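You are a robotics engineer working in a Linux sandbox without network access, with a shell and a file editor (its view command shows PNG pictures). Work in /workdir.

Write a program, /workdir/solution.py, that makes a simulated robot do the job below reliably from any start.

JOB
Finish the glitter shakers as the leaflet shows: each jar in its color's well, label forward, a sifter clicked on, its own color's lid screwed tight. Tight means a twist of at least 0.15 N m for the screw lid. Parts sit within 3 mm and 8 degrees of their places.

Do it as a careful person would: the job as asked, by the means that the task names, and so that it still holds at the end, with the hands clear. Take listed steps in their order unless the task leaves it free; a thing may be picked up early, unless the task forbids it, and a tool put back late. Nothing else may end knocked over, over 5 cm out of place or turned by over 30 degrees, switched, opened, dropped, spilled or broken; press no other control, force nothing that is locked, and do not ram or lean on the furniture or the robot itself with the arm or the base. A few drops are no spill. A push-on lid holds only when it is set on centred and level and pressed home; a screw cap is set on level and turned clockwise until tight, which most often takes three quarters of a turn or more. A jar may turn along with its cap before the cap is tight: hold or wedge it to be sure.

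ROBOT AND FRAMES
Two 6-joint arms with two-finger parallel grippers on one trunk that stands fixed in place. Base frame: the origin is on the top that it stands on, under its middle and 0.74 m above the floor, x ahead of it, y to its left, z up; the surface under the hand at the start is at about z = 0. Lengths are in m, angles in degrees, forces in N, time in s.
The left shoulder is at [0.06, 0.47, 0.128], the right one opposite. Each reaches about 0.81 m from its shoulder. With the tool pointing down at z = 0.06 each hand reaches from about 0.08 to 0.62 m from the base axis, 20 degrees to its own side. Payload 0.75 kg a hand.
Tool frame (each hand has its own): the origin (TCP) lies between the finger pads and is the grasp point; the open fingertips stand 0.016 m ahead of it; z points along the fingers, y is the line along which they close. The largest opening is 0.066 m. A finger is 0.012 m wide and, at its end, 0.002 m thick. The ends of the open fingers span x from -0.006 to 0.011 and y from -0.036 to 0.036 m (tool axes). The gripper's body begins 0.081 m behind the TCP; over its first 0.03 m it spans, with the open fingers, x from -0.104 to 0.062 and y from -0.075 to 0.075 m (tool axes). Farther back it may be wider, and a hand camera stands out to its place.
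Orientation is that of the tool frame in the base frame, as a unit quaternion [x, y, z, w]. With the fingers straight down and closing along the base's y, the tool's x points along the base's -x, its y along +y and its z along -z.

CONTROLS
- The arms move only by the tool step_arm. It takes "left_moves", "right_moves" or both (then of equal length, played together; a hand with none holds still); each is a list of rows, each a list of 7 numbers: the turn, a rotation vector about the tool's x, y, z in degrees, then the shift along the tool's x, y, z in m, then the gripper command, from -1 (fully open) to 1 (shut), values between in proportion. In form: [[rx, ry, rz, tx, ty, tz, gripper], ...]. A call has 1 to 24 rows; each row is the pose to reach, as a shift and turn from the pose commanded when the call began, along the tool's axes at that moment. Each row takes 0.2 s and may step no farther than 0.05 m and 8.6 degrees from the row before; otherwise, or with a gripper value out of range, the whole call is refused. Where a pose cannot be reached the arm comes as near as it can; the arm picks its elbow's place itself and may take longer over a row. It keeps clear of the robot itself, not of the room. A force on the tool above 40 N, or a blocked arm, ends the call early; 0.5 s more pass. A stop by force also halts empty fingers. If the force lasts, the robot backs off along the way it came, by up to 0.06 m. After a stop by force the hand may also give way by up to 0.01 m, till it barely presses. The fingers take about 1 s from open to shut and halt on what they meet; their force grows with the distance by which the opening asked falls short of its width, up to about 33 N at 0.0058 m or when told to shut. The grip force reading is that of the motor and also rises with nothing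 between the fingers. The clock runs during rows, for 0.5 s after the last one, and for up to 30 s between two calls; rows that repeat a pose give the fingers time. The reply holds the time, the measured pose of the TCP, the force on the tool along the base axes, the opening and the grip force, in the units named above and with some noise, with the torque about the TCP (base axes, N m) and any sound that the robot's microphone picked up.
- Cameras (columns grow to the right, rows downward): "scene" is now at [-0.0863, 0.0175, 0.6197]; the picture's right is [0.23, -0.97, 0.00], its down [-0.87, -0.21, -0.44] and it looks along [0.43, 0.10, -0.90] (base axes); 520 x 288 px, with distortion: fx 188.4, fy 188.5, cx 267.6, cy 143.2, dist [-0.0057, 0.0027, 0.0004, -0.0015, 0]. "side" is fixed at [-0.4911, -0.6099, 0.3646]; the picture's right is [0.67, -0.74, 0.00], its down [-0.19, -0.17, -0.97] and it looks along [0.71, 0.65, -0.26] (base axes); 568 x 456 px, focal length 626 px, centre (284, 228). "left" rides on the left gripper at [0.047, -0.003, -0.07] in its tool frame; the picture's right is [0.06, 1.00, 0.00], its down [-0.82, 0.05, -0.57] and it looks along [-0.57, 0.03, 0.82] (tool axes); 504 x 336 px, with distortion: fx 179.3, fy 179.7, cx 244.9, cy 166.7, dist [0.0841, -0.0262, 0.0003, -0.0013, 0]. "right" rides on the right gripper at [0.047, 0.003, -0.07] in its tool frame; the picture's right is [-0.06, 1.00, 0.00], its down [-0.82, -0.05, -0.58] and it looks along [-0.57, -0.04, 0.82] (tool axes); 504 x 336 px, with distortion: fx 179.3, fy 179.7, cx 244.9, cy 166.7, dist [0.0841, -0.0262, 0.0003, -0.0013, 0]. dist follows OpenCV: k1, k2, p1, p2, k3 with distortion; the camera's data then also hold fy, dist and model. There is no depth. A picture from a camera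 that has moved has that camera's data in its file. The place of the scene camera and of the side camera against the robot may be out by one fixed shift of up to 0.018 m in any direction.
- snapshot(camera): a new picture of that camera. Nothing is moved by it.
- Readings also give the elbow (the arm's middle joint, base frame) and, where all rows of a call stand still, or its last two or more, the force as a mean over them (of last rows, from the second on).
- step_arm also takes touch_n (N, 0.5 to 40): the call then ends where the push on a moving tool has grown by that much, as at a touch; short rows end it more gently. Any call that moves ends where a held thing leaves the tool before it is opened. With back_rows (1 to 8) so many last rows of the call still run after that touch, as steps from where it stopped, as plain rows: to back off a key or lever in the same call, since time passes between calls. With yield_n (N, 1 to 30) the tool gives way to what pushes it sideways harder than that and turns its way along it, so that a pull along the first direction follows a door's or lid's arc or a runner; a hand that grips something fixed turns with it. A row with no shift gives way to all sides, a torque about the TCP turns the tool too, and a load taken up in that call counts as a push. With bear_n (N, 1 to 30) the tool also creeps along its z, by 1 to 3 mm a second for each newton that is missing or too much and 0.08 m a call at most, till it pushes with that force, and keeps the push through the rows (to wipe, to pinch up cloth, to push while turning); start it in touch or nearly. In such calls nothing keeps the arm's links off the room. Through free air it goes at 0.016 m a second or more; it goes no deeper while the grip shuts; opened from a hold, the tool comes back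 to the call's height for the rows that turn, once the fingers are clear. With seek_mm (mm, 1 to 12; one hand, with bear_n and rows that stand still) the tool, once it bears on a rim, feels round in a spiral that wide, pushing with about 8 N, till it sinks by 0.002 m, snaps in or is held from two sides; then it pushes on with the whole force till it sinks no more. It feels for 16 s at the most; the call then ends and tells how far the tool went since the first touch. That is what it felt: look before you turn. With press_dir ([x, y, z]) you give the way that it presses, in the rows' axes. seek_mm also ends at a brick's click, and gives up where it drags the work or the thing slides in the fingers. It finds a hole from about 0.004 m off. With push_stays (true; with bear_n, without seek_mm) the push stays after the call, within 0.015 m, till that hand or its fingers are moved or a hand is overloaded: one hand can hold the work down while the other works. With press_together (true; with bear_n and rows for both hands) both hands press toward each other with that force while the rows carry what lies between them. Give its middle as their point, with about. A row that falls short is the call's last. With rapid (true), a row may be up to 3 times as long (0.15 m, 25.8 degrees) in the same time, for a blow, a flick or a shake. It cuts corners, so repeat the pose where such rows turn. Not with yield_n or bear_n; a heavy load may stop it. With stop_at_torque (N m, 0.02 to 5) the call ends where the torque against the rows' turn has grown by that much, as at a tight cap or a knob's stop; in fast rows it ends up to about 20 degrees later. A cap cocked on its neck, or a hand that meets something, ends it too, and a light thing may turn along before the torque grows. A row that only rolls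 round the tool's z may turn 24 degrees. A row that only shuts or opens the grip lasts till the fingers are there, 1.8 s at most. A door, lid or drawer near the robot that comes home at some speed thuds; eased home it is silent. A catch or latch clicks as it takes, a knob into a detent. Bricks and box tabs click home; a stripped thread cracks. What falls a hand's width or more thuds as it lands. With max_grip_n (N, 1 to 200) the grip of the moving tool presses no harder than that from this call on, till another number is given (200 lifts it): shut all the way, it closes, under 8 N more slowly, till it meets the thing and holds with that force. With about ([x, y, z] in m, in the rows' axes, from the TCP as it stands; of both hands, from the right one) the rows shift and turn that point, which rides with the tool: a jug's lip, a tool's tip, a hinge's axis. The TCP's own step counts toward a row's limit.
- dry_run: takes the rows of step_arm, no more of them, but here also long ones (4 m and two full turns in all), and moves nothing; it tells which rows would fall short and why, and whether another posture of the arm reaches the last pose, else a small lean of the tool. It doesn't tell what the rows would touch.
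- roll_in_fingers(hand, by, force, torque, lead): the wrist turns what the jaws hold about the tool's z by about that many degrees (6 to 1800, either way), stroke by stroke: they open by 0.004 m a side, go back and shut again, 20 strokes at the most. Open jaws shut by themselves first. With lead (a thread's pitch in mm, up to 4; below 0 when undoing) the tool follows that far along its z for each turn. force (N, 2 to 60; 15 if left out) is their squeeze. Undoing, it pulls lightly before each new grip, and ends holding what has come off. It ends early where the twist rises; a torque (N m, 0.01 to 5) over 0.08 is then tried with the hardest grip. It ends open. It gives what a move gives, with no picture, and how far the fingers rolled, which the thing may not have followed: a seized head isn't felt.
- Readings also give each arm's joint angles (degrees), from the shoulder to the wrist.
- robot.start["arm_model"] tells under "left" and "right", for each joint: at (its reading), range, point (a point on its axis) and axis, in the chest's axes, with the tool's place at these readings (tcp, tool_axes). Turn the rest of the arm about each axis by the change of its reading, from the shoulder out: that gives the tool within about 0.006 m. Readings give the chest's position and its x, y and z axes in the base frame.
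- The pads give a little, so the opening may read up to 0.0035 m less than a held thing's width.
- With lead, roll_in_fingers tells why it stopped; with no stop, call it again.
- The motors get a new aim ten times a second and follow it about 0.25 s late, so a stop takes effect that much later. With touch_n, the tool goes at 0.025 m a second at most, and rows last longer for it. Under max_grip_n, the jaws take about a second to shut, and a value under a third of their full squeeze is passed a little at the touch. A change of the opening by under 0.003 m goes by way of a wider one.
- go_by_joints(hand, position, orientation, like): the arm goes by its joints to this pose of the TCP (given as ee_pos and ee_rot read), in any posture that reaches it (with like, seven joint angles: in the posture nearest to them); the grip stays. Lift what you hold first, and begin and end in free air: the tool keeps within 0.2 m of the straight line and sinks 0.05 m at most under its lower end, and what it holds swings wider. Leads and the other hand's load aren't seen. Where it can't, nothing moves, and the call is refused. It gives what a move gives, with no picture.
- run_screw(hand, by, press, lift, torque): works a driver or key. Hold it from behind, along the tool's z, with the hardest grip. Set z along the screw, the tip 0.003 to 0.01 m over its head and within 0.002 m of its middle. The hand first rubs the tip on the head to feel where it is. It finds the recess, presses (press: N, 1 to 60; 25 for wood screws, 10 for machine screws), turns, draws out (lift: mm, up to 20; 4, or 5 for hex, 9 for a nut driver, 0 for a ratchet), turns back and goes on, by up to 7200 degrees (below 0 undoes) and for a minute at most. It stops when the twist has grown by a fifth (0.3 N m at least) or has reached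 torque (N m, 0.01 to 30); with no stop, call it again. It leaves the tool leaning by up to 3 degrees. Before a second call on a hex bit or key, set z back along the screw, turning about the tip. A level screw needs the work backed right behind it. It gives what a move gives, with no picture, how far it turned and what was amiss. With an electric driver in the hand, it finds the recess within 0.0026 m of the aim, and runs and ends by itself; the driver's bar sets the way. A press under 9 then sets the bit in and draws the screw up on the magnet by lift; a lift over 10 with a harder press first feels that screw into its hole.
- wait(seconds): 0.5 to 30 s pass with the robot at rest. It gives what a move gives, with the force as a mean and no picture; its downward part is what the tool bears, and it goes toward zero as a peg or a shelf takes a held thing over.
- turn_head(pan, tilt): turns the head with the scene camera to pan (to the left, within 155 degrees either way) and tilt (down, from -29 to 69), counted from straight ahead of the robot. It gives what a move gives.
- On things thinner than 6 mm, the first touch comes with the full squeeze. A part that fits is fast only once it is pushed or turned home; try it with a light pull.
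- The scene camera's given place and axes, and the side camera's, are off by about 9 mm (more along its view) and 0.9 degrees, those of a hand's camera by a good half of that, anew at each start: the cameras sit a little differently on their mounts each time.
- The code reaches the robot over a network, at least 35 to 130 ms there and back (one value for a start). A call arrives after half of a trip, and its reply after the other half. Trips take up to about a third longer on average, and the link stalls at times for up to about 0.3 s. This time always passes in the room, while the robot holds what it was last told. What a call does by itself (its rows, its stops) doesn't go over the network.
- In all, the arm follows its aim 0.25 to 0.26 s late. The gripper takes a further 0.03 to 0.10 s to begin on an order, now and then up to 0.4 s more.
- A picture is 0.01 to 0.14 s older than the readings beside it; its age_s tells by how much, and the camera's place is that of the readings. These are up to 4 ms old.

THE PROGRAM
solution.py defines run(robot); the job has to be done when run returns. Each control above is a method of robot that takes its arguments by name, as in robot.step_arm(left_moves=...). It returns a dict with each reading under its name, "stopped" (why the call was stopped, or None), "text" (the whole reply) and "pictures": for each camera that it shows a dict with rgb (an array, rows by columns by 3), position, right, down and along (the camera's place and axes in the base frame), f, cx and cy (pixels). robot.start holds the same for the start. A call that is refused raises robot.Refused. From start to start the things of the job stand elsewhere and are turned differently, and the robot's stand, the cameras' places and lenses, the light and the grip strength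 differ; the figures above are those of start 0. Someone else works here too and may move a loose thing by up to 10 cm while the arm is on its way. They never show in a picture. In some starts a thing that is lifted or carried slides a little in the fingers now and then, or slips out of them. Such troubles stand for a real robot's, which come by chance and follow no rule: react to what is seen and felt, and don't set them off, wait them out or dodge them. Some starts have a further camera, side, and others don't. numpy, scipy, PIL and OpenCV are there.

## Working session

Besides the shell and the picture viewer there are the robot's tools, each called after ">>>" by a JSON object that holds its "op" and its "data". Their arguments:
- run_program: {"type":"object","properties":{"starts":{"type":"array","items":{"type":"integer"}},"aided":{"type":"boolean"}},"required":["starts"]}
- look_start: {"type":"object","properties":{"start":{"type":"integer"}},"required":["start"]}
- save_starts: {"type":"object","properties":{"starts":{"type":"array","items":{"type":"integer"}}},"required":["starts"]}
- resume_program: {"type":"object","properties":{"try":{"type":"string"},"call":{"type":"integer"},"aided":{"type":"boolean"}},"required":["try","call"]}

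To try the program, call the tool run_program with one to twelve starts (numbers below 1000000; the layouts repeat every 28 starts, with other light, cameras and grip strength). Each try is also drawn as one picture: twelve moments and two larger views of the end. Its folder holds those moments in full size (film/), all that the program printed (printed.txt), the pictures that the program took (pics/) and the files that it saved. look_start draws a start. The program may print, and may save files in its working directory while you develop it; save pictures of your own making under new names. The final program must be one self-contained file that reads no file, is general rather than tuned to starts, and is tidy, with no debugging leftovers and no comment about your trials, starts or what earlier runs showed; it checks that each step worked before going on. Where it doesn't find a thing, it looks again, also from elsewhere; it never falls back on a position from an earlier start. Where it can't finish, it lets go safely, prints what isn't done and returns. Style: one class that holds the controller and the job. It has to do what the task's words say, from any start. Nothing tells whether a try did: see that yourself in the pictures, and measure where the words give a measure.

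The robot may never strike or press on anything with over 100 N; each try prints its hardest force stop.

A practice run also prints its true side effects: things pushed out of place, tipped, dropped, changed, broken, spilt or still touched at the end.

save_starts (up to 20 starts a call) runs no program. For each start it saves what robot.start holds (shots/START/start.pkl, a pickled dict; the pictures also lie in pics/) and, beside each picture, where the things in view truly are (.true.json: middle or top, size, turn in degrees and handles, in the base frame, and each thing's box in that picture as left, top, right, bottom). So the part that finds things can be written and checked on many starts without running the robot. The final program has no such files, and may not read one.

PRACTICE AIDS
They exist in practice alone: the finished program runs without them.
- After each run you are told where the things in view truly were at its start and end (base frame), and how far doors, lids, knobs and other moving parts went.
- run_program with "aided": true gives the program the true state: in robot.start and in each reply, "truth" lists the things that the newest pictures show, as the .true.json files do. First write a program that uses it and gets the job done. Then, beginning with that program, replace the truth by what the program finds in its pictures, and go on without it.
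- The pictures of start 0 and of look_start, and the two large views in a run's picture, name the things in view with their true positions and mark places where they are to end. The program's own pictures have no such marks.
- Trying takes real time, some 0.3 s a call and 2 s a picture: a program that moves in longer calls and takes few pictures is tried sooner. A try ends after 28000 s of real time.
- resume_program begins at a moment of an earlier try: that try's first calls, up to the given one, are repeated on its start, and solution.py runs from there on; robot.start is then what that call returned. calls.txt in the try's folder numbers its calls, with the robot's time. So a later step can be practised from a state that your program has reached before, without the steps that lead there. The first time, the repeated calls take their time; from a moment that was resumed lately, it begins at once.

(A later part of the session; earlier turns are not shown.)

```bash
cd /workdir && cat parts/p0_head.py parts/p4_core.py
```

```text
"""Finish the glitter shakers: jars into their wells, sifters clicked on, lids screwed tight.

The arms' readings and the cameras' mounts are a few millimetres and degrees off, so every
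picture also calibrates the robot: the outlines of known things are fitted to it, and one least
squares problem ties all these sightings, the places of the things and the robot's errors together.
Moves are planned against a model of the table and driven with the joints' friction allowed for.
"""
from collections import Counter
from itertools import product
from types import SimpleNamespace as Record

import cv2
import numpy as np
from scipy.optimize import linear_sum_assignment
from scipy.spatial.transform import Rotation

DEG = np.pi / 180
UP = np.array([0.0, 0.0, 1.0])
HANDS = ("left", "right")
SIDE = {"left": 1, "right": -1}

# The arms. Joints: swing, shoulder, elbow, forearm roll, wrist pitch, wrist roll. The robot keeps
# each hand out of a cylinder (radius, height) round that arm's base.
SHOULDER = {hand: np.array([0.06, 0.47 * SIDE[hand], 0.128]) for hand in HANDS}
LINKS = np.array([[0, 0, 0], [0.0595, 0, 0.3], [0, 0, 0.3], [0, 0, 0], [0, 0, 0], [0, 0, 0.2]])
JOINT_AXES = (2, 1, 1, 2, 1, 2)
JOINT_LOW = np.array([-170, -100, 23, -170, 10, -167]) * DEG
JOINT_HIGH = np.array([170, 67, 172, 170, 122, 167]) * DEG
BASE_GUARD = (0.112, 0.088)
OPEN = 0.066
TIP = 0.016

# How far off each arm may be: joint zeros, sag of shoulder and elbow, base, camera place and turn.
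ARM_DOUBT = np.r_[np.array([0.6, 0.6, 0.6, 2, 0.8, 3, 0.3, 0.3]) * DEG, [0.003] * 3, [0.005] * 3, [0.6 * DEG] * 3]
SCENE_DOUBT = np.r_[[0.01] * 3, [1 * DEG] * 3]
ERRORS_OF = {"left": slice(0, 17), "right": slice(17, 34), "scene": slice(34, 40)}

# The things. Each has its origin in the middle of its foot; labels face along its -y. The wells
# follow the caddy's x in the leaflet's order of colours.
COLOURS = ("pink", "white", "green", "purple")
KINDS = ("jar", "sifter", "lid")
UPRIGHT, ON_SIDE, UPSIDE_DOWN = 0, 1, 2
CADDY = np.array([0.15, 0.042, 0.038])
WELL_HALF = 0.0219
WELL_PITCH = 0.072
WELL_FLOOR = 0.01
WELL_DEPTH = CADDY[2] - WELL_FLOOR
JAR_HALF = 0.0202
JAR_SHOULDER = 0.070
NECK_RADIUS = 0.019
HEIGHT = {"jar": 0.087, "sifter": 0.0098, "lid": 0.021}
RADIUS = {"jar": 0.0149, "sifter": 0.0179, "lid": 0.0215}
SEAT_HEIGHT = {"jar": 0.0, "sifter": 0.079, "lid": 0.071}
SHEET = np.array([[0.21, -0.094, 0.003], [0.21, 0.05, 0.265]])
TRAYS = ((0.1, 0.145), (0.1, 0.1))
TRAY_FLOOR = 0.004
TRAY_RIM = 0.01

# The twist at which a lid is left, well over the 0.15 N m asked for, the least turn that its
# thread takes, and how far it sinks for each radian.
TIGHT = 0.25
LEAST_TURN = 200 * DEG
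LEAD = 0.003 / (2 * np.pi)

# How they look: tints against the table's, a label's tint against its jar's, the heights of its three
# lines of print and of the gaps round them, and the least merit with which an outline has to fit
# when the part stands or lies.
TINT = {"pink": [0.47, 0.17], "white": [0.1, 0.02], "green": [-0.35, -0.13], "purple": [0.3, 0.45]}
LABEL_TINT = {"pink": [-0.3, -0.22], "white": [0.045, -0.078], "green": [0.4, 0.0], "purple": [-0.08, -0.4]}
PRINT_HEIGHTS = np.array([32.5, 37.5, 42.5, 47, 51, 54.5, 58.5]) / 1000
LEAST_MERIT = {"jar": (0.35, 0.4), "sifter": (0.54, 0.44), "lid": (0.54, 0.5)}

# How each kind of part is held: its width, what the fingers read on it, the point of the tool that lies
# on its axis, that point's height over its foot (and a higher one, to clear a rim), how far past the
# axis leaning fingers reach, and how far over its grip the hand takes a look. A lying jar may also be
# taken near its foot, or by its upper side alone.
WIDTH = {"jar": 2 * JAR_HALF, "sifter": 2 * RADIUS["sifter"], "lid": 2 * RADIUS["lid"]}
GRIPPED = {"jar": 0.0403, "sifter": 0.0345, "lid": 0.0411}
GRIP_POINT = {"jar": [0.002, 0, 0.004], "sifter": [0.004, 0, TIP], "lid": [0.001, 0, TIP]}
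GRIP_HEIGHTS = {"jar": [0.054, 0.061], "sifter": [0.0025, 0.007], "lid": [0.005, 0.011]}
GRIP_DEPTH = {"jar": 0.0, "sifter": 0.005, "lid": 0.005}
HOVER = {"jar": 0.06, "sifter": 0.035, "lid": 0.04}
LYING_JAR_GRIPS = [(0.054, -0.021), (0.061, -0.021), (0.022, -0.021)]

# How far the fingers may lean from a part's axis when it stands, lies or is upside down: first the leans
# that let it be turned upright by a quarter, then those that only move it. The shift from a part's seat
# at which the hand's camera sees that seat past the part.
PITCHES = (((0, 10, 18, 26, 34, 42, -12, -22, -32, -42),),
           ((35, 42, 48, 55, -35, -42), (90, 75, 105, 120, -90, -75, -105, -120)),
           ((132, 138, -132, -138), (180, 165, 150, -165, -150)))
PEEK = {"jar": [-0.03, 0, -0.1], "sifter": [-0.03, 0, -0.05], "lid": [-0.03, 0, -0.05]}

# Where a part is tried, in the tool's axes from where it seems to belong, until it goes in or over.
PROBES = np.array([[0, 0, 0], [2, 0, 0], [-2, 0, 0], [1, 1.7, 0], [-1, -1.7, 0], [1, -1.7, 0], [-1, 1.7, 0]]) / 1000

# Views of the table for each hand: degrees inward round its shoulder, radius, degrees of wrist turn.
PARKED = (-70, 0.3, 0)
SWEEP = ((-18, 0.34, 90), (-15, 0.26, 125), (0, 0.38, 125), (3, 0.34, 90), (25, 0.34, 90), (50, 0.34, 90),
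         (72, 0.34, 90), (90, 0.2, 125), (76, 0.38, 0), (105, 0.2, -90), (120, 0.26, -90), (80, 0.35, -90),
         (55, 0.36, -90), (50, 0.43, 0), (30, 0.48, -45), (30, 0.36, -90), (22, 0.43, 0), (5, 0.36, -90))
TABLE = np.array([[-0.1, -0.64], [0.74, 0.66]])


# ---------------------------------------------------------------------------------------------


class Trouble(Exception):
    """A step didn't work out; spot tells where a new look may help."""

    def __init__(self, reason, spot=None):
        super().__init__(reason)
        self.spot = spot


class Refusal(Trouble):
    """The robot turned a call down, and nothing moved."""


class ShakerJob:
    """The controller of the two arms and the job that they do."""

    def __init__(self, robot):
        self.robot = robot
        self.state = robot.start
        self.sounds = ""
        self.errors = np.zeros(40)
        self.marks, self.sightings, self.things, self.heaps, self.misses = [], [], [], [], []
        self.caddy = None
        self.working = None
        self.errand = None
        self.tries = Counter()
        self.searches = 0
        self.leeway = 0.0
        self.arms = {}
        for hand in HANDS:
            place, axes = self.read_pose(hand)
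            camera = make_view(hand, robot.start["pictures"][hand])
            self.arms[hand] = Record(
                mount=(axes.T @ (camera.place - place), axes.T @ camera.axes), aim=None, way=np.zeros(6),
                trim=np.zeros((2, 6)), grip=-1.0, load=None, hold=None, pressed=False, balked=False, fingers_known=False)

    # -- What the robot reads, and what that means in truth ------------------------------------

    def call(self, control, **arguments):
        try:
            reply = getattr(self.robot, control)(**arguments)
        except self.robot.Refused as refusal:
            raise Refusal(f"{control} was refused: {refusal}") from refusal
        if "left_ee_pos" in reply:
            self.state = reply
            self.sounds += "".join(row for row in reply["text"].splitlines() if row.startswith("heard"))
        return reply

    def read_pose(self, hand):
        return np.array(self.state[hand + "_ee_pos"]), Rotation.from_quat(self.state[hand + "_ee_rot"]).as_matrix()

    def read_joints(self, hand):
        place, axes = self.read_pose(hand)
        return inverse(place - SHOULDER[hand], axes)

    def gap(self, hand):
        return self.state[hand + "_finger_gap"]

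    def upward_force(self, hand):
        return self.state[hand + "_wrist_force"][2]

    def true_arm(self, hand, joints):
        """As forward, but in the base frame and with the arm's errors allowed for."""
        errors = self.errors[ERRORS_OF[hand]]
        place, axes, points, lines = forward(joints + joint_errors(joints, errors))
        base = SHOULDER[hand] + errors[8:11]
        return place + base, axes, points + base, lines

    def pose(self, hand):
        return self.true_arm(hand, self.read_joints(hand))[:2]

    def load_pose(self, hand):
        (place, axes), hold = self.pose(hand), self.arms[hand].hold
        return place + axes @ hold[0], axes @ hold[1]

    def joints_for(self, hand, place, axes):
        """What the joints read when the tool truly has that pose."""
        errors = self.errors[ERRORS_OF[hand]]
        joints = inverse(place - SHOULDER[hand] - errors[8:11], axes)
        return joints - joint_errors(joints, errors)

    def camera_on(self, hand, place, axes):
        errors, mount = self.errors[ERRORS_OF[hand]], self.arms[hand].mount
        return place + apply(axes, mount[0] + errors[11:14]), axes @ rotation(errors[14:17]) @ mount[1]

    def camera_of(self, name, reading):
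        """A camera's true pose, and how it shifts and turns with each of its errors."""
        if name == "scene":
            errors = self.errors[ERRORS_OF[name]]
            place, axes = reading
            return place + axes @ errors[:3], axes @ rotation(errors[3:]), np.kron(np.eye(2), axes)
        tool_place, tool, points, lines = self.true_arm(name, reading)
        place, axes = self.camera_on(name, tool_place, tool)
        joints = np.vstack([np.cross(lines, place - points).T, lines.T])
        return place, axes, np.c_[joints, joints[:, 1:3] * levers(reading), np.eye(6)[:, :3], np.kron(np.eye(2), tool)]

    # -- The model of the table ----------------------------------------------------------------

    def add_thing(self, kind, place, yaw, tip=UPRIGHT, half=None):
        thing = Record(kind=kind, colour=None, half=half, seat=None, home=False, label=np.zeros(4), inspected=False,
                       spoilt=[], missed=0, turned=0.0, caught=False)
        self.things.append(thing)
        self.set_place(thing, place, yaw, tip)
        return thing

    def set_place(self, thing, place, yaw, tip=UPRIGHT, doubt=0.02):
        """A thing rests somewhere anew: earlier sightings of it go on serving the calibration only."""
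        thing.place, thing.yaw, thing.tip = np.array(place, float), yaw, tip
        thing.mark = len(self.marks)
        level, spin = (0.001, 2.5 * DEG) if thing.kind in KINDS else (0.0002, 0.15 * DEG)
        self.marks.append(Record(guess=np.r_[place, yaw], value=np.r_[place, yaw], tip=tip, spin=spin,
                                 doubt=np.array([doubt, doubt, level, 10 * doubt])))

    def loosen(self, thing, doubt):
        """A thing may have shifted on its level by about that much."""
        self.set_place(thing, [*thing.place[:2], self.marks[thing.mark].guess[2]], thing.yaw, thing.tip, doubt)

    def forget(self, part):
        self.things = [thing for thing in self.things if thing is not part]

    def of_kind(self, *kinds):
        return [thing for thing in self.things if thing.kind in kinds]

    def resting_things(self, but=()):
        left_out = [*but, *(arm.load for arm in self.arms.values())]
        return [thing for thing in self.things if not any(thing is other for other in left_out)]

    def loose_parts(self):
        return [thing for thing in self.resting_things() if thing.kind in KINDS and thing.seat is None]

    def obstacles(self, but=()):
        return [body for thing in self.resting_things(but) for body in solids_of(thing)] + self.heaps + robot_solids()

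    def floor_under(self, part):
        """The point under a part's middle on which it rests: of the table, a tray, the caddy's top or a well."""
        spot = middle_of(part) * [1, 1, 0]
        under = [thing.kind for thing in self.of_kind("tray", "caddy") if distance_to([footprint(thing)], spot) < 0]
        if "caddy" in under:
            return spot + UP * (WELL_FLOOR if part.place[2] < 0.018 else CADDY[2])
        return spot + UP * (TRAY_FLOOR if under else 0)

    def seated(self, kind, index):
        return next((thing for thing in self.of_kind(kind) if thing.seat == index), None)

    def seat_of(self, kind, index):
        """Where a part's foot is when it is home in or over that well."""
        return self.caddy.place + axes_of(self.caddy) @ well_offset(index) + UP * (WELL_FLOOR + SEAT_HEIGHT[kind])

    # -- Sightings and calibration -------------------------------------------------------------

    def picture(self, name):
        if name in HANDS:
            self.come_to_rest(name)
        view = make_view(name, self.call("snapshot", camera=name)["pictures"][name])
        view.reading = view.place, view.axes
        if name in HANDS:
            view.reading, view.gap = self.read_joints(name), self.gap(name)
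        view.screens = [body for hand in HANDS for body in self.arm_solids(hand, hand != name)]
        self.aim_views([view])
        return view

    def aim_views(self, views):
        """Give views their cameras' poses as they are now known."""
        for view in views:
            view.place, view.axes, _ = self.camera_of(view.name, view.reading)
            if view.name in HANDS:
                view.tool = self.true_arm(view.name, view.reading)[:2]
                mask_fingers(view, view.tool, view.gap, 3 if self.arms[view.name].fingers_known else 14)

    def arm_solids(self, hand, whole):
        """What a hand carries, and the whole arm too if asked."""
        place, axes, points, _ = self.true_arm(hand, self.read_joints(hand))
        bodies = [rod(points[1], points[2], 0.045), rod(points[2], points[4], 0.04),
                  solid(place + axes @ [-0.02, 0, -0.16], axes, [0.085, 0.075, 0.08]),
                  solid(place + axes @ [0, 0, -0.032], axes, [0.022, 0.068, 0.05])] if whole else []
        load = self.arms[hand].load
        return bodies + (part_solids(load.kind, *self.load_pose(hand), 0.001) if load else [])

    def screens(self, view, but=()):
        """What may hide a thing in that view."""
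        return self.obstacles([*but, *self.of_kind("tray")]) + view.screens

    def visible_outline(self, view, thing, but=()):
        """The part of a thing's outline that this view should show, and what share of it that is."""
        axes = axes_of(thing)
        edges = outline(thing, (view.place - thing.place) @ axes)
        points, pixels, _ = drawn(view, edges, thing.place, axes)
        seen = in_picture(view, pixels)
        if seen.any():
            seen &= ~hidden(view.place, points + UP * 0.0005, self.screens(view, [thing, *but]))
        return edges[seen], seen.mean()

    def fit(self, view, thing, reach):
        """A thing's outline fitted within reach of where it is expected, if enough of it is in view."""
        edges, share = self.visible_outline(view, thing)
        if share < (0.4 if thing.kind in KINDS else 0.12) or len(edges) < 14:
            return None
        axes = axes_of(thing)
        tilt = (0.2 if thing.kind in KINDS else 1) * DEG
        return fit_outline(view, edges, best_place(view, edges, thing.place, axes, reach), axes,
                           [0.005, 0.005, 0.0015, tilt, tilt, 6 * DEG])

    def sight(self, view, thing, reach=0.004):
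        fit = self.fit(view, thing, reach)
        if fit and fit.share > 0.6:
            self.keep_sighting(view, thing.mark, fit)

    def sight_all(self, views, things, reach=0.004):
        for view in views:
            for thing in things:
                if view.name == "scene" or sharpness(view, thing.place + UP * 0.02):
                    self.sight(view, thing, reach)
        self.adjust()
        self.aim_views(views)

    def keep_sighting(self, view, mark, fit):
        """Store a fit in its camera's frame, as rows of a least squares problem."""
        values, vectors = np.linalg.eigh(fit.weights + 1e-6 * np.eye(6))
        root = np.sqrt(np.maximum(values, 1e-6))
        rows, aims = (vectors * root).T, vectors.T @ fit.pull / root
        spin = 0.15 * DEG if mark is None else self.marks[mark].spin
        slack = np.r_[[0.0002 + 0.002 * norm(fit.place - view.place)] * 3, 0.15 * DEG, 0.15 * DEG, spin]
        soften = np.linalg.inv(np.linalg.cholesky(np.eye(6) + (rows * slack**2) @ rows.T))
        self.sightings.append(Record(
            name=view.name, reading=view.reading, mark=mark, place=(fit.place - view.place) @ view.axes,
            axes=view.axes.T @ fit.axes, rows=soften @ rows @ np.kron(np.eye(2), view.axes), aims=soften @ aims))

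    def adjust(self, rounds=2):
        """Find the robot's errors and the things' places that agree best with all sightings."""
        doubt = np.concatenate([ARM_DOUBT, ARM_DOUBT, SCENE_DOUBT] + [mark.doubt for mark in self.marks])
        for _ in range(rounds):
            off = np.concatenate([self.errors] + [mark.value - mark.guess for mark in self.marks])
            matrix, pull = np.diag(1 / doubt**2), -off / doubt**2
            cameras = {}
            for seen in self.sightings:
                if id(seen.reading) not in cameras:
                    cameras[id(seen.reading)] = self.camera_of(seen.name, seen.reading)
                columns, slopes, miss = self.sighting_terms(seen, *cameras[id(seen.reading)])
                weight = 1 / (1 + miss @ miss / 25)
                matrix[np.ix_(columns, columns)] += weight * slopes.T @ slopes
                pull[columns] -= weight * slopes.T @ miss
            step = np.linalg.solve(matrix, pull)
            self.errors += step[:40]
            for mark, change in zip(self.marks, step[40:].reshape(-1, 4)):
                mark.value += change
        for thing in self.things:
            value = self.marks[thing.mark].value
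            thing.place, thing.yaw = value[:3].copy(), value[3]

    def sighting_terms(self, seen, eye, camera, effects):
        """The unknowns that a sighting bears on, its slopes against them and its present misfit."""
        columns = np.arange(40)[ERRORS_OF[seen.name]]
        if seen.mark is None:
            place, axes = self.true_arm(seen.name, seen.reading)[:2]
            columns, effects, own = columns[11:], effects[:, 11:], np.zeros((6, 0))
        else:
            mark = self.marks[seen.mark]
            place, axes = mark.value[:3], upright(mark.value[3], mark.tip)
            columns, own = np.r_[columns, 40 + 4 * seen.mark + np.arange(4)], np.eye(6)[:, [0, 1, 2, 5]]
        slopes = np.c_[-np.vstack([effects[:3] + np.cross(effects[3:].T, place - eye).T, effects[3:]]), own]
        twist = cv2.Rodrigues(camera.T @ axes @ seen.axes.T)[0][:, 0]
        miss = seen.rows @ np.r_[(place - eye) @ camera - seen.place, twist] - seen.aims
        return columns, seen.rows @ np.kron(np.eye(2), camera.T) @ slopes, miss

    def sight_fingers(self, hand, views):
        """Tie a hand's camera to its fingertips: they stay dark while the background changes."""
        view = Record(**vars(views[-1]))
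        view.smooth = np.max([other.smooth for other in views], axis=0)
        view.smooth = np.minimum(view.smooth, np.percentile(view.smooth[:100], 10))
        view.clear = np.ones_like(view.clear)
        edges = finger_outline(view.gap)
        fit = fit_outline(view, edges, *view.tool, [0.005] * 3 + [0.7 * DEG] * 3, (16, 12, 8, 5, 3, 2, 1.5, 1.5))
        if fit.share > 0.8:
            self.keep_sighting(view, None, fit)
            self.arms[hand].fingers_known = True

    # -- Driving the arms ----------------------------------------------------------------------

    def lag(self, hand, joints, way):
        """How far a joint's aim has to lead it when it last moved that way: sag and friction."""
        shoulder, elbow = levers(joints)
        sag = np.array([0, -0.05 - 1.25 * shoulder, -0.45 * elbow, 0, 0, 0])
        friction = np.array([0.16, 0.28 + 0.65 * shoulder, 0.36, 0.12, 0.15, 0.15])
        back, forth = self.arms[hand].trim
        return (sag + friction * way) * DEG + back * (1 - way) / 2 + forth * (1 + way) / 2

    def lead(self, hand, joints, aim, wanted):
        """Where the joints will be and what to aim them at, on the way to the wanted angles."""
        arm = self.arms[hand]
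        turns_back = (wanted - joints) * arm.way < 0
        moves = np.abs(wanted - joints) > np.where(turns_back, [0.05, 0.12, 0.08, 0.12, 0.12, 0.4], 0.04) * DEG
        arm.way = np.where(moves, np.sign(wanted - joints), arm.way)
        return np.where(moves, wanted, joints), np.where(moves, wanted + self.lag(hand, wanted, arm.way), aim)

    def command(self, hand, aim, control, /, **arguments):
        """A call that leaves an arm with that aim, unless it is stopped; the load has to stay in hand."""
        arm = self.arms[hand]
        reply = self.call(control, **arguments)
        arm.aim = None if reply["stopped"] or "out of reach" in reply["text"] else aim
        if arm.load and self.gap(hand) < GRIPPED[arm.load.kind] / 2:
            raise Trouble(f"the {arm.load.kind} slipped out of the fingers")
        if reply["stopped"] and "stop_at_torque" not in arguments:
            raise Trouble(f"the {hand} arm was stopped: {reply['stopped']}")
        return reply

    def come_to_rest(self, hand):
        """An arm creeps on after a move, which would blur what its readings and pictures tell."""
        for _ in range(6):
            before = self.read_pose(hand)[0]
            self.command(hand, self.arms[hand].aim, "wait", seconds=0.5)
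            if norm(self.read_pose(hand)[0] - before) < 0.0004:
                break

    def send(self, hand, aim):
        """Give the joints a new aim nearby: directly, which is exact, or else by rows."""
        place, axes = forward(aim)[:2]
        try:
            self.command(hand, aim, "go_by_joints", hand=hand, position=(place + SHOULDER[hand]).tolist(),
                         orientation=Rotation.from_matrix(axes).as_quat().tolist(), like=self.state[hand + "_joint angles"])
        except Refusal:
            self.step_through(hand, [aim])

    def step_through(self, hand, goals):
        """Take the joints' aim through these goals, by rows no longer than they may be."""
        arm = self.arms[hand]
        aims = [self.read_joints(hand) if arm.aim is None else arm.aim]
        for goal in goals:
            (here, frame), (there, turned) = forward(aims[-1])[:2], forward(goal)[:2]
            parts = int(max(norm(there - here) / 0.047, norm(rotation_vector(frame.T @ turned)) / (8.1 * DEG))) + 1
            aims += list(np.linspace(aims[-1], goal, parts + 1)[1:])
        for first in range(0, len(aims) - 1, 24):
            if first and arm.aim is None:
                raise Trouble(f"the {hand} arm fell short on its way")
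            batch = np.array(aims[first:first + 25])
            places, frames = forward(batch)[:2]
            rows = np.c_[rotation_vector(frames[0].T @ frames) / DEG, (places - places[0]) @ frames[0], np.full(len(batch), arm.grip)]
            self.command(hand, batch[-1], "step_arm", **{hand + "_moves": rows[1:].tolist()})

    def relax(self, hand):
        """Aim an arm at where it is, so that it neither presses nor creeps."""
        joints = self.read_joints(hand)
        self.arms[hand].way = np.zeros(6)
        self.send(hand, joints + self.lag(hand, joints, 0))

    def reach(self, hand, place, axes, free=True):
        """A short, exact move. In free air, the joints' lag is learnt from it."""
        arm = self.arms[hand]
        if arm.aim is None:
            self.relax(hand)
        start = self.read_joints(hand)
        wanted, aim = self.lead(hand, start, arm.aim, self.joints_for(hand, place, axes))
        self.send(hand, aim)
        if free:
            self.come_to_rest(hand)
        miss = wanted - self.read_joints(hand)
        if free and np.abs(miss).max() < 1.2 * DEG:
            arm.trim += 0.7 * miss * (wanted != start) * (arm.way == np.array([[-1], [1]]))
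            arm.trim = np.clip(arm.trim, -0.6 * DEG, 0.6 * DEG)

    def settle(self, hand, place, axes, point=np.zeros(3), within=0.0006):
        """Nudge the tool until a point that rides with it is that close to its goal; height counts for less."""
        for _ in range(5):
            here, frame = self.pose(hand)
            if norm((place + axes @ point - here - frame @ point) * [1, 1, 0.4]) < within:
                break
            self.reach(hand, place, axes)

    def drive(self, hand, places, axes):
        """Take the tool through these poses, about one a row."""
        arm = self.arms[hand]
        if arm.aim is None:
            self.relax(hand)
        joints, aims = self.read_joints(hand), [arm.aim]
        for wanted in self.joints_for(hand, places, axes):
            joints, aim = self.lead(hand, joints, aims[-1], wanted)
            aims.append(aim)
        self.step_through(hand, aims[1:])

    def route(self, hand, start, goal, step):
        """Poses from one to another: round the shoulder, or joint by joint where that would pass a joint's end."""
        places, axes = swing(start, goal, SHOULDER[hand], step)
        if self.within_reach(hand, places, axes).all() or not self.within_reach(hand, *goal):
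            return places, axes
        first, last = self.joints_for(hand, *start), self.joints_for(hand, *goal)
        count = max(len(places), int(np.abs(last - first).max() / (7 * DEG)))
        return self.true_arm(hand, np.linspace(first, last, count + 1)[1:])[:2]

    def glide(self, hand, place, axes, step=0.035):
        self.drive(hand, *self.route(hand, self.pose(hand), (place, axes), step))

    def rise(self, hand, height):
        """Lift the hand straight up, as far as it reaches."""
        place, axes = self.pose(hand)
        self.glide(hand, *self.raised(hand, place, axes, place[2] + height), 0.015)

    def set_gap(self, hand, gap):
        arm = self.arms[hand]
        arm.grip = float(np.clip(1 - 2 * gap / OPEN, -1, 1))
        self.command(hand, arm.aim, "step_arm", **{hand + "_moves": [[0.0] * 6 + [arm.grip]]})
```

```bash
cd /workdir && cat parts/p5_survey.py parts/p6_plan.py
```

```text
    # -- Finding the things --------------------------------------------------------------------

    def survey(self):
        """Look the table over, calibrate the robot on the furniture, and find the parts."""
        for hand in HANDS:
            self.glide(hand, *station(hand, *PARKED, 0.25))
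        views = [self.find_furniture()]
        for hand in HANDS:
            sweep = self.sweep(hand, 0.22)
            self.calibrate(hand, sweep)
            views += sweep
        self.aim_views(views)
        self.face_caddy(views)
        self.set_place(self.of_kind("leaflet")[0], *find_leaflet(views[0]))
        self.sight_all(views, self.things, 0.008)
        self.heaps = [find_wall(views[0], self.screens(views[0]))]
        self.heaps += find_heaps(views[0], self.screens(views[0]) + [footprint(tray) for tray in self.of_kind("tray")])
        self.find_parts(views, TABLE, fallen=False)

    def overview(self, pan=0, tilt=62):
        self.use(None)
        self.call("turn_head", pan=pan, tilt=tilt)
        return self.picture("scene")

    def sweep(self, hand, height, aside=0):
        poses = [station(hand, inward + aside, *rest, height) for inward, *rest in SWEEP]
        return [self.view_from(hand, pose) for pose in poses if self.clearance(hand, *pose, OPEN) > 0.01]

    def view_from(self, hand, pose):
        self.travel(hand, *pose)
        return self.picture(hand)

    def find_furniture(self):
        """Find the caddy, the trays and the leaflet with the head's camera; gives the view that shows them."""
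        for pan, tilt in ((0, 62), (15, 55), (-15, 55), (0, 48)):
            view, self.things = self.overview(pan, tilt), []
            for kind, half in (("caddy", CADDY[:2]), ("tray", TRAYS[0]), ("tray", TRAYS[1])):
                place, yaw, merit = find_level(view, Record(kind=kind, half=half), np.arange(-180, 0, 3) * DEG,
                                               TABLE.mean(0), (TABLE[1] - TABLE[0]) / 2, map(footprint, self.things))
                if merit > 0.4:
                    self.add_thing(kind, place, yaw, half=half)
            if len(self.things) == 3:
                break
        if not self.of_kind("caddy"):
            raise Trouble("the caddy is nowhere to be seen")
        self.caddy = self.of_kind("caddy")[0]
        self.sight_all([view], self.things)
        self.add_thing("leaflet", *find_leaflet(view))
        return view

    def best_views(self, views, things):
        pairs = [(view, thing) for view in views for thing in things]
        return sorted(pairs, key=lambda pair: -self.visible_outline(*pair)[1] * sharpness(pair[0], pair[1].place))

    def fit_afar(self, view, thing, reach, turns):
        """As fit, for the caddy or a tray that may lie far from where it is expected."""
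        found = Record(**vars(thing))
        found.place, found.yaw, _ = find_level(view, thing, thing.yaw + turns * DEG, thing.place[:2], reach)
        edges, share = self.visible_outline(view, found, [thing, *self.of_kind(*KINDS)])
        if share < 0.3:
            return None
        fit = fit_outline(view, edges, found.place, axes_of(found), [0.01] * 3 + [3 * DEG] * 3, (8, 6, 4, 3, 2, 1.5, 1.5))
        return fit if fit.share > 0.7 else None

    def calibrate(self, hand, views):
        """Find an arm's errors from how the furniture and its own fingers lie in its views."""
        found = 0
        for view, thing in self.best_views(views, self.of_kind("caddy", "tray"))[:10]:
            self.aim_views([view])
            fit = self.fit_afar(view, thing, 0.03 if found else 0.07, np.arange(-12, 13, 2))
            if fit:
                self.keep_sighting(view, thing.mark, fit)
                self.adjust(4)
                found += 1
        self.aim_views(views)
        self.sight_fingers(hand, views)
        self.adjust()

    def side_tint(self, view, thing, axes, middle, half_width, half_height):
        """How much a view counts for a patch that faces along -y of these axes, and the patch's tint."""
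        x, z = np.meshgrid(np.linspace(-half_width, half_width, 11), np.linspace(-half_height, half_height, 7))
        points = thing.place + (middle + np.stack([x, 0 * x, z], -1).reshape(-1, 3)) @ axes.T
        ray, pixels = points.mean(0) - view.place, project(view, points)
        facing = ray @ axes[:, 1] / norm(ray)
        seen = in_picture(view, pixels) & (facing > 0.17)
        if seen.mean() > 0.7:
            seen &= ~hidden(view.place, points, self.screens(view, [thing]))
        if seen.mean() < 0.7:
            return 0, np.zeros(2)
        size = norm(ray) / view.focal[0] / np.sqrt(facing)
        return np.clip((0.0042 - size) / 0.0015, 0, 1), np.median(tint(sample(view.smooth, pixels[seen])), 0)

    def face_caddy(self, views):
        """Turn the caddy's frame so that its -y side is the one with stickers, which are bluer than wood."""
        evidence = 0
        for view in views:
            for sign, axes in ((1, axes_of(self.caddy)), (-1, turn(2, self.caddy.yaw + np.pi))):
                for index in (1, 2, 3):
                    middle = well_offset(index) + [0, -CADDY[1], CADDY[2] / 2]
                    weight, colour = self.side_tint(view, self.caddy, axes, middle, 0.012, 0.006)
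                    evidence += sign * weight * (0.25 - (colour - view.cast) @ [1, -1])
        if evidence < -0.3:
            self.set_place(self.caddy, self.caddy.place, self.caddy.yaw + np.pi)

    def print_contrast(self, view, jar, axes):
        """How much darker than the gaps between them the lines of a label are on a jar's -y side."""
        x, z = np.broadcast_arrays(np.linspace(-0.009, 0.009, 19), np.add.outer(PRINT_HEIGHTS, np.arange(-5, 6) / 2000)[..., None])
        points = jar.place + np.stack([x, 0 * x - JAR_HALF, z], -1) @ axes.T
        level = np.log(sample(view.smooth, project(view, points)).mean((2, 3)) + 12)
        darker = (level[:-2:2] + level[2::2]) / 2 - level[1::2]
        return np.minimum(darker[0], darker[1] + darker[2]).max()

    def read_label(self, view, jar):
        """Add what a view says on which side of a jar bears the label. On white, only print proves it."""
        way = np.array(LABEL_TINT[jar.colour])
        for side in range(4):
            axes = turn(2, jar.yaw + side * np.pi / 2)
            upper, label = self.side_tint(view, jar, axes, [0, -JAR_HALF, 0.05], 0.011, 0.007)
            lower, plain = self.side_tint(view, jar, axes, [0, -JAR_HALF, 0.0175], 0.011, 0.0065)
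            evidence = np.clip((label - plain) @ way / (way @ way) - 0.45, -0.45, 0.45)
            if jar.colour == "white":
                evidence = min(evidence, 20 * max(self.print_contrast(view, jar, axes) - 0.015, 0))
            jar.label[side] += min(upper, lower) * evidence

    def label_turn(self, jar):
        """How far round from a jar's -y side its label is, or None while that is in doubt."""
        second, best = np.sort(jar.label)[-2:]
        return jar.label.argmax() * np.pi / 2 if best - second > 0.35 and best > -0.2 else None

    def examine(self, views, part, but=()):
        """Move a part to where it fits the views best nearby, and note how well it fits and is seen."""
        weights = [sharpness(view, middle_of(part)) for view in views]
        views = [(view, weight) for view, weight in zip(views, weights) if weight > 0.3 * np.sort(weights)[-4:].mean()]
        coarse = np.arange(-10, 11, 10) if part.tip == ON_SIDE else np.arange(-45, 45, 9) if part.kind == "jar" else [0]
        for step, turns in ((0.002, coarse), (0.0007, [-4, 0, 4] if len(coarse) > 1 else [0])):
            shifts, fits = step * level_grid([-2, -2], [3, 3], 1).reshape(-1, 3), []
            for yaw in part.yaw + np.array(turns) * DEG:
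                trial = resting(part.kind, part.tip, self.floor_under(part), yaw)
                total, weights = np.zeros(len(shifts)), 0
                for view, weight in views:
                    edges, share = self.visible_outline(view, trial, but)
                    if share > 0.35:
                        total += weight * share * agreement(view, edges, trial.place + shifts, axes_of(trial), 0)
                        weights += weight * share
                fits.append((total.max() / (weights + 0.15), weights, trial.place + shifts[total.argmax()], yaw))
            merit, part.seen, part.place, part.yaw = max(fits, key=lambda fit: fit[0])
        doubts = sum(kind == part.kind and tip == part.tip and norm(place - part.place) < 0.015 for kind, tip, place in self.misses)
        part.merit = merit / LEAST_MERIT[part.kind][part.tip % 2] * 0.8**doubts
        return part

    def colour_costs(self, views, part):
        """How far a part's tint is from that of each colour."""
        middle = part.place + UP * HEIGHT[part.kind] if part.tip == UPRIGHT else middle_of(part)
        points = middle + level_grid([-0.009] * 2, [0.01] * 2, 0.003).reshape(-1, 3)
        total, weights = np.zeros(2), 1e-6
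        for view in views:
            pixels = project(view, points)
            if in_picture(view, pixels).all() and not hidden(view.place, points, self.screens(view, [part])).any():
                colours = sample(view.smooth, pixels)
                weight = sharpness(view, middle) * (0.1 if np.median(colours.max(1)) > 250 else 1)
                total, weights = total + weight * (np.median(tint(colours), 0) - view.cast), weights + weight
        return norm(total / weights - [TINT[colour] for colour in COLOURS]) ** 2

    def room_for(self, part):
        solids = self.obstacles(self.of_kind("tray"))
        return distance_to(solids, middle_of(part)) > (0.003 if part.tip == ON_SIDE else 0.012)

    def candidates(self, views, region, fallen):
        """The missing parts as they may be in a region: upright on the table or, if fallen, lying or on the caddy too."""
        grids, screens = [level_grid(*region, 0.002)], self.obstacles(self.of_kind("tray"))
        if fallen:
            half = np.abs(axes_of(self.caddy)[:2, :2]) @ CADDY[:2] + 0.05
            grids.append(level_grid(self.caddy.place[:2] - half, self.caddy.place[:2] + half, 0.002) + UP * CADDY[2])
        for kind in KINDS:
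            missing = 4 - len(self.of_kind(kind))
            for grid, tip in product(grids, (UPRIGHT, ON_SIDE) if fallen else (UPRIGHT,)) if missing else ():
                for spot, yaw in likely_places(views, grid, kind, tip, screens, 2 * missing + 3):
                    yield resting(kind, tip, spot, yaw)
        if fallen and len(self.of_kind("jar")) < 4:
            yield from (resting("jar", UPRIGHT, self.seat_of("jar", index), self.caddy.yaw) for index in range(4))

    def find_parts(self, views, region, fallen):
        """Add the missing parts that these views show in a region of the table."""
        trials = [self.examine(views, trial) for trial in self.candidates(views, region, fallen) if self.room_for(trial)]
        found = []
        for trial in sorted(trials, key=lambda trial: -trial.merit):
            if trial.merit > 1 and len(self.of_kind(trial.kind)) < 4 and self.room_for(trial):
                found.append(self.add_thing(trial.kind, trial.place, trial.yaw, trial.tip))
        self.sight_all(views, found)
        for kind in ("jar", "lid"):
            parts = [part for part in found if part.kind == kind]
            free = [k for k, colour in enumerate(COLOURS) if all(part.colour != colour for part in self.of_kind(kind))]
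            costs = np.array([self.colour_costs(views, part)[free] for part in parts]).reshape(len(parts), len(free))
            for row, column in zip(*linear_sum_assignment(costs)):
                parts[row].colour = COLOURS[free[column]]
        for jar in self.of_kind("jar"):
            if jar.tip == UPRIGHT and any(jar is part for part in found):
                for view in views:
                    self.read_label(view, jar)

    # -- Planning ------------------------------------------------------------------------------

    def within_reach(self, hand, places, axes):
        joints = self.joints_for(hand, places, axes)
        return ((joints > JOINT_LOW) & (joints < JOINT_HIGH)).all(-1)

    def clearance(self, hand, places, axes, gap, but=(), load=None):
        """The room left round the hand, its forearm and a load (kind, hold) at each pose; -1 if out of reach."""
        balls = own = hand_balls(gap)
        if load:
            carried, (place, frame) = part_balls(load[0]), load[1]
            balls = np.vstack([balls, np.c_[carried[:, :3] @ frame.T + place, carried[:, 3]]])
        points = places[..., None, :] + balls[:, :3] @ transposed(axes)
        room = (distance_to(near(self.obstacles(but), points, 0.07), points) - balls[:, 3]).min(-1)
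        bulk = balls[:, 2] < -0.04
        room = np.minimum(room, (points[..., bulk, 2] - balls[bulk, 3]).min(-1))
        place, tool, joints, _ = forward(self.joints_for(hand, places, axes))
        points = place[..., None, :] + own[:, :3] @ transposed(tool)
        guard = near([cylinder(-SHOULDER[hand] * UP, *BASE_GUARD)], points, 0.08)
        room = np.minimum(room, (distance_to(guard, points) - own[:, 3] - np.minimum(own[:, 3] / 2, 0.009)).min(-1) + self.leeway)
        forearm = SHOULDER[hand] + np.linspace([0.1, 0.9], [0.6, 0.4], 6) @ joints[..., [2, 4], :]
        room = np.minimum(room, distance_to(robot_solids()[:2], forearm).min(-1) - 0.055)
        return np.where(self.within_reach(hand, places, axes), np.minimum(room, 0.025), -1)

    def column(self, hand, places, axes, rises, gap, but, load=None):
        """The least room on the way straight up from each of these poses."""
        ways = places[..., None, :] + np.array(rises)[:, None] * UP
        return self.clearance(hand, ways, np.repeat(axes[..., None, :, :], len(rises), -3), gap, but, load).min(-1)

    def comfort(self, hand, places, axes):
        """A small bonus for poses with the wrist near its middle and the arm neither folded nor stretched."""
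        joints = self.joints_for(hand, places, axes)
        radius = norm((places - SHOULDER[hand])[..., :2])
        return (-0.001 * ((joints[..., [3, 5]] / np.pi) ** 2) @ [8, 1]
                - 0.02 * np.maximum(np.abs(radius - 0.36) - 0.14, 0))

    def raised(self, hand, place, axes, height, radius=1.0):
        """That pose, at least that high, and drawn in to a radius round the shoulder and into reach."""
        out = (place - SHOULDER[hand]) * [1, 1, 0]
        radii = np.maximum(min(norm(out), radius), 0.2 if height > place[2] + 0.08 else 0) - np.arange(70) * 0.004
        places = SHOULDER[hand] * [1, 1, 0] + out / norm(out) * radii[:, None] + UP * max(place[2], height)
        return places[np.argmax(self.within_reach(hand, places, axes))], axes

    def find_way(self, hand, start, goal):
        """Of a few ways over the things, the lowest that leaves room; by how much it falls short; its least room."""
        arm, best = self.arms[hand], None
        for radius in (1.0, 0.42, 0.3):
            for height in (0, 0.07, 0.1, 0.13, 0.16, 0.2, 0.24, 0.3):
                stops = [start, self.raised(hand, *start, height), self.raised(hand, *start, height, radius),
                         self.raised(hand, *goal, height, radius), self.raised(hand, *goal, height), goal]
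                legs = [self.route(hand, a, b, 0.012) for a, b in zip(stops, stops[1:])]
                places, axes = (np.vstack([start[k][None]] + [leg[k] for leg in legs]) for k in (0, 1))
                room = self.clearance(hand, places, axes, self.gap(hand), load=arm.load and (arm.load.kind, arm.hold))
                if arm.load:
                    middles = places + apply(axes, arm.hold[0] + arm.hold[1][:, 2] * HEIGHT[arm.load.kind] / 2)
                    room = np.minimum(room, middles[:, 2] - max(HEIGHT[arm.load.kind], WIDTH[arm.load.kind]) / 2 + 0.01)
                swept = np.cumsum(np.r_[0, norm(np.diff(places[:, :2], axis=0)) + 0.05 * norm(np.diff(axes[..., 0], axis=0))])
                needed = np.minimum(room[0] + 0.25 * swept, room[-1] + 0.25 * (swept[-1] - swept))
                lack = (np.minimum(needed - 0.002, 0.022) - room).max()
                if best is None or lack < best[1]:
                    best = stops, lack, room.min()
                if lack <= 0:
                    return best
        return best

    def travel(self, hand, place, axes):
        """Take the tool to a pose by a way that keeps it and its load clear of everything."""
        self.use(hand)
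        stops, lack, room = self.find_way(hand, self.pose(hand), (place, axes))
        if lack > 0.003 and room < 0.004:
            raise Trouble(f"the {hand} hand finds no clear way")
        places, frames = [], []
        for a, b in zip(stops, stops[1:]):
            if norm(a[0] - b[0]) + norm(a[1] - b[1]).max() > 1e-4:
                leg = self.route(hand, a, b, 0.035)
                places += [*leg[0], b[0]]
                frames += [*leg[1], b[1]]
        if places:
            self.drive(hand, np.array(places[:-1]), np.array(frames[:-1]))

    def use(self, hand):
        """Make a hand, or none, the working one; the other swings out to its own side."""
        if self.working not in (None, hand):
            self.travel(self.working, *station(self.working, *PARKED, 0.25))
        self.working = hand

    def grip_pose(self, grip, part):
        return tool_for(grip.hold, part.place, upright(part.yaw + grip.turn, part.tip))

    def grip_room(self, hand, part, places, axes, gap):
        """The room that the fingers have on their way down to a part and while they shut."""
        return np.minimum(self.column(hand, places, axes, [0, 0.01, 0.025, HOVER[part.kind]], gap, [part]),
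                          self.clearance(hand, places, axes, WIDTH[part.kind], [part]))

    def grips(self, hand, part, pitches):
        """The ways in which a hand can take a part, best first. Pitches count from the part's own axis."""
        count = 1 if part.tip == ON_SIDE else 4 if part.kind == "jar" else 24
        turns, found = np.arange(count) * 2 * np.pi / count, []
        spots = [(height, GRIP_DEPTH[part.kind]) for height in GRIP_HEIGHTS[part.kind]]
        spots += LYING_JAR_GRIPS if part.kind == "jar" and part.tip else []
        for pitch, (rank, (height, depth)) in product(pitches, enumerate(spots)):
            tool = downward(np.pi if part.tip and pitch < 0 else 0, pitch * DEG)
            level = height + 0.005 * abs(tool[0, 2])
            hold = hold_for(part.kind, tool, HEIGHT[part.kind] - level if part.tip == UPSIDE_DOWN else level, depth)
            places, axes = tool_for(hold, part.place, upright(part.yaw + turns, part.tip))
            if not self.within_reach(hand, places, axes).any():
                continue
            merit = self.comfort(hand, places, axes) - 0.0001 * abs(pitch) - 0.007 * min(rank, 1)
            for spoilt in part.spoilt:
                alike = (axes[:, :, 1] @ spoilt.closing) ** 8 * (1 if spoilt.height == height else 0.3)
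                merit -= 0.008 * alike + 0.002 * (spoilt.hand == hand)
            for spare in (0.018, 0.008):
                room = self.grip_room(hand, part, places, axes, WIDTH[part.kind] + spare)
                found += [Record(hand=hand, hold=hold, height=height, turn=turns[k], gap=WIDTH[part.kind] + spare,
                                 closing=axes[k, :, 1], room=room[k], merit=merit[k] + min(room[k], 0.008) + 0.3 * spare)
                          for k in np.flatnonzero(room > 0.0005)]
        return sorted(found, key=lambda grip: -grip.merit)

    def fitting(self, hand, part, hold, index, yaws):
        """The best of these yaws for a part so held to be put home at that well, and its merit (below 0 if none)."""
        places, axes = tool_for(hold, self.seat_of(part.kind, index), upright(yaws))
        stack = [part] + [thing for thing in self.things if thing.seat == index]
        rim = WELL_DEPTH if part.kind == "jar" else HEIGHT[part.kind] * 0.85
        room = self.column(hand, places, axes, [0, rim, rim + 0.008], WIDTH[part.kind] + 0.009, stack)
        strays = [body for other in self.loose_parts() if other is not part for body in solids_of(other)]
        if distance_to(strays, self.seat_of("jar", index) + UP * 0.045) < 0.024:
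            return yaws[0], -1
        ease = sum(self.within_reach(hand, places + shift, axes) for shift in (apply(axes, PEEK[part.kind]), UP * 0.05))
        merit = np.where(room > 0.001, 0.01 + 0.005 * ease + np.minimum(room, 0.012) + self.comfort(hand, places, axes), -1)
        return yaws[merit.argmax()], merit.max()

    def home_yaws(self, part, turn=0.0):
        """The yaws at which a part, its frame turned by that much, may be put home."""
        if part.kind != "jar":
            return np.arange(24) * np.pi / 12
        return np.array([self.caddy.yaw - (self.label_turn(part) or 0) + turn])

    def direct_grip(self, part, index):
        """The best grip with which one hand can both take a part and put it home, if there is one."""
        best = None
        for hand in HANDS:
            for grip in self.grips(hand, part, [0])[:8 if part.kind == "jar" else 1]:
                merit = self.fitting(hand, part, grip.hold, index, self.home_yaws(part, grip.turn))[1]
                grip.merit += merit
                if merit > 0 and (best is None or grip.merit > best.merit):
                    best = grip
        return best

    def stopover(self, hand, part, hold, index):
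        """The part as it could be set down on a free spot for a better grip, a quarter turn more upright if it can be."""
        tip = part.tip - 1 if part.tip and (upright(0, part.tip - 1) @ hold[1][2])[2] < -0.5 else part.tip
        plain = hold_for(part.kind, downward(0), GRIP_HEIGHTS[part.kind][0])
        yaws = self.caddy.yaw + np.arange(24) * np.pi / 12
        takers = [taker for taker in HANDS if self.fitting(taker, part, plain, index, yaws[::6])[1] > 0]
        spots = level_grid([0.06, -0.45], [0.5, 0.45], 0.015).reshape(-1, 3)
        free = distance_to(self.obstacles([part]) + [footprint(tray) for tray in self.of_kind("tray")], spots + UP * 0.005)
        strain = {name: np.maximum(np.abs(norm((spots - SHOULDER[name])[:, :2]) - 0.37) - 0.12, 0) for name in HANDS}
        merit = np.minimum(free, 0.1 if tip else 0.07) - 0.05 * norm(spots - part.place) - 0.5 * strain[hand]
        if part.tip == UPRIGHT and takers:
            merit -= 0.5 * np.min([strain[taker] for taker in takers], axis=0)
        for spot in spots[np.argsort(-np.where(free > 0.035, merit, -9))[:60]]:
            frames = upright(yaws, tip)
            feet = spot + UP * (WIDTH if tip == ON_SIDE else HEIGHT)[part.kind] / 2 - frames[..., 2] * HEIGHT[part.kind] / 2
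            places, axes = tool_for(hold, feet, frames)
            room = self.column(hand, places, axes, [0, 0.02, 0.05], WIDTH[part.kind] + 0.012, [part], (part.kind, hold))
            for best in np.argsort(-np.minimum(room, 0.015) - self.comfort(hand, places, axes))[:8 if tip else 1]:
                stood = Record(**{**vars(part), "place": feet[best], "yaw": yaws[best], "tip": tip, "spoilt": []})
                if room[best] > 0.003 and (part.tip and not tip or self.onward_grip(part, stood, index)):
                    return stood
        return None

    def onward_grip(self, part, stood, index):
        """A grip that takes a part on once it rests elsewhere: home if it stands, else more upright."""
        things, self.things = self.things, [stood if thing is part else thing for thing in self.things]
        if stood.tip == UPRIGHT:
            grip = self.direct_grip(stood, index)
        else:
            grip = next((grip for hand in HANDS for grip in self.grips(hand, stood, PITCHES[stood.tip][0]) if grip.room > 0.004), None)
        self.things = things
        return grip

    def drag_for(self, part):
        """A hand, its pose with the shut fingertips on top of a part, and a short shift toward the most room."""
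        balls, shifts = part_balls(part.kind), 0.035 * heading(np.arange(16) * np.pi / 8)
        points = balls[:, :3] @ axes_of(part).T + part.place
        room = (distance_to(self.obstacles([part]), points + shifts[:, None]) - balls[:, 3]).min(-1)
        shift = shifts[np.argmax(np.minimum(room, 0.04) - 0.1 * norm(part.place + shifts - [0.25, 0, 0]))]
        top = middle_of(part) + UP * (WIDTH if part.tip == ON_SIDE else HEIGHT)[part.kind] / 2
        axes = downward(*np.array(list(product(np.arange(24) * np.pi / 12, np.array([0, 20, -20]) * DEG))).T)
        places, options = top - axes @ [0.004, 0, TIP], []
        for hand in HANDS:
            room = np.min([self.column(hand, places + way, axes, [0, 0.04], 0, [part]) for way in (0, shift)], axis=0)
            merit = np.minimum(room, 0.01) + self.comfort(hand, places, axes) - 0.02 * axes[:, 2, 2]
            options += [(merit[k], hand, places[k], axes[k], shift) for k in np.flatnonzero(room > 0)]
        return max(options, key=lambda option: option[0])[1:] if options else None

    def props(self, hand, part):
        """Poses in which a hand can hold down the tray that a part sticks on, each with its leverage against a pull."""
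        tray = min(self.of_kind("tray"), key=lambda tray: distance_to(solids_of(tray), part.place))
        half, frame = np.array(tray.half), axes_of(tray)
        at, spots = (part.place - tray.place) @ frame, level_grid(0.015 - half, half - 0.015, 0.01).reshape(-1, 3)
        leverage = np.min([(half - side * spots[:, :2]) / np.maximum(half - side * at[:2], 0.01) for side in (-1, 1)], (0, 2))
        spots, found = tray.place + spots @ frame.T + UP * TRAY_FLOOR, []
        for pitch, roll in product((0, 20, 35, 45, 55), (0, 90, -90)):
            axes = downward(bearing(spots - SHOULDER[hand]), pitch * DEG) @ turn(2, roll * DEG)
            places = spots - axes @ GRIP_POINT["sifter"]
            room = np.min([self.clearance(hand, places - axes[..., 2] * back, axes, 0) for back in (0, 0.03, 0.07)], axis=0)
            found += [Record(hand=hand, place=places[k], axes=axes[k], leverage=leverage[k])
                      for k in np.flatnonzero((room > 0.004) & (leverage > 0.3) & (norm(spots - part.place) > 0.04))]
        return sorted(found, key=lambda prop: -prop.leverage)[:300]

    def propped_grip(self, part):
        """The best grip on a stuck part that leaves the other hand room to hold the tray down, if there is one."""
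        options, shut = [], hand_balls(0)
        for hand, helper in (HANDS, HANDS[::-1]):
            props = self.props(helper, part)
            others = np.array([prop.place + shut[:, :3] @ prop.axes.T for prop in props]).reshape(-1, len(shut), 1, 3)
            for grip in self.grips(hand, part, PITCHES[UPRIGHT][0])[:60]:
                (place, axes), balls = self.grip_pose(grip, part), hand_balls(WIDTH[part.kind])
                apart = norm(others - place - balls[:, :3] @ axes.T) - shut[:, 3:] - balls[:, 3]
                for k in np.flatnonzero(apart.min((1, 2)) > 0.016)[:1]:
                    grip.prop, grip.merit = props[k], grip.merit + 0.01 * props[k].leverage
                    options.append(grip)
        return max(options, key=lambda grip: grip.merit, default=None)

    def stopover_grip(self, part, index):
        """The best grip with which a part can be taken to a stopover, if there is one."""
        for pitches in PITCHES[part.tip]:
            grips = [grip for hand in HANDS for grip in self.grips(hand, part, pitches)[:4]]
            for grip in sorted(grips, key=lambda grip: -grip.merit):
                if self.stopover(grip.hand, part, grip.hold, index):
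                    return grip
        return None
```

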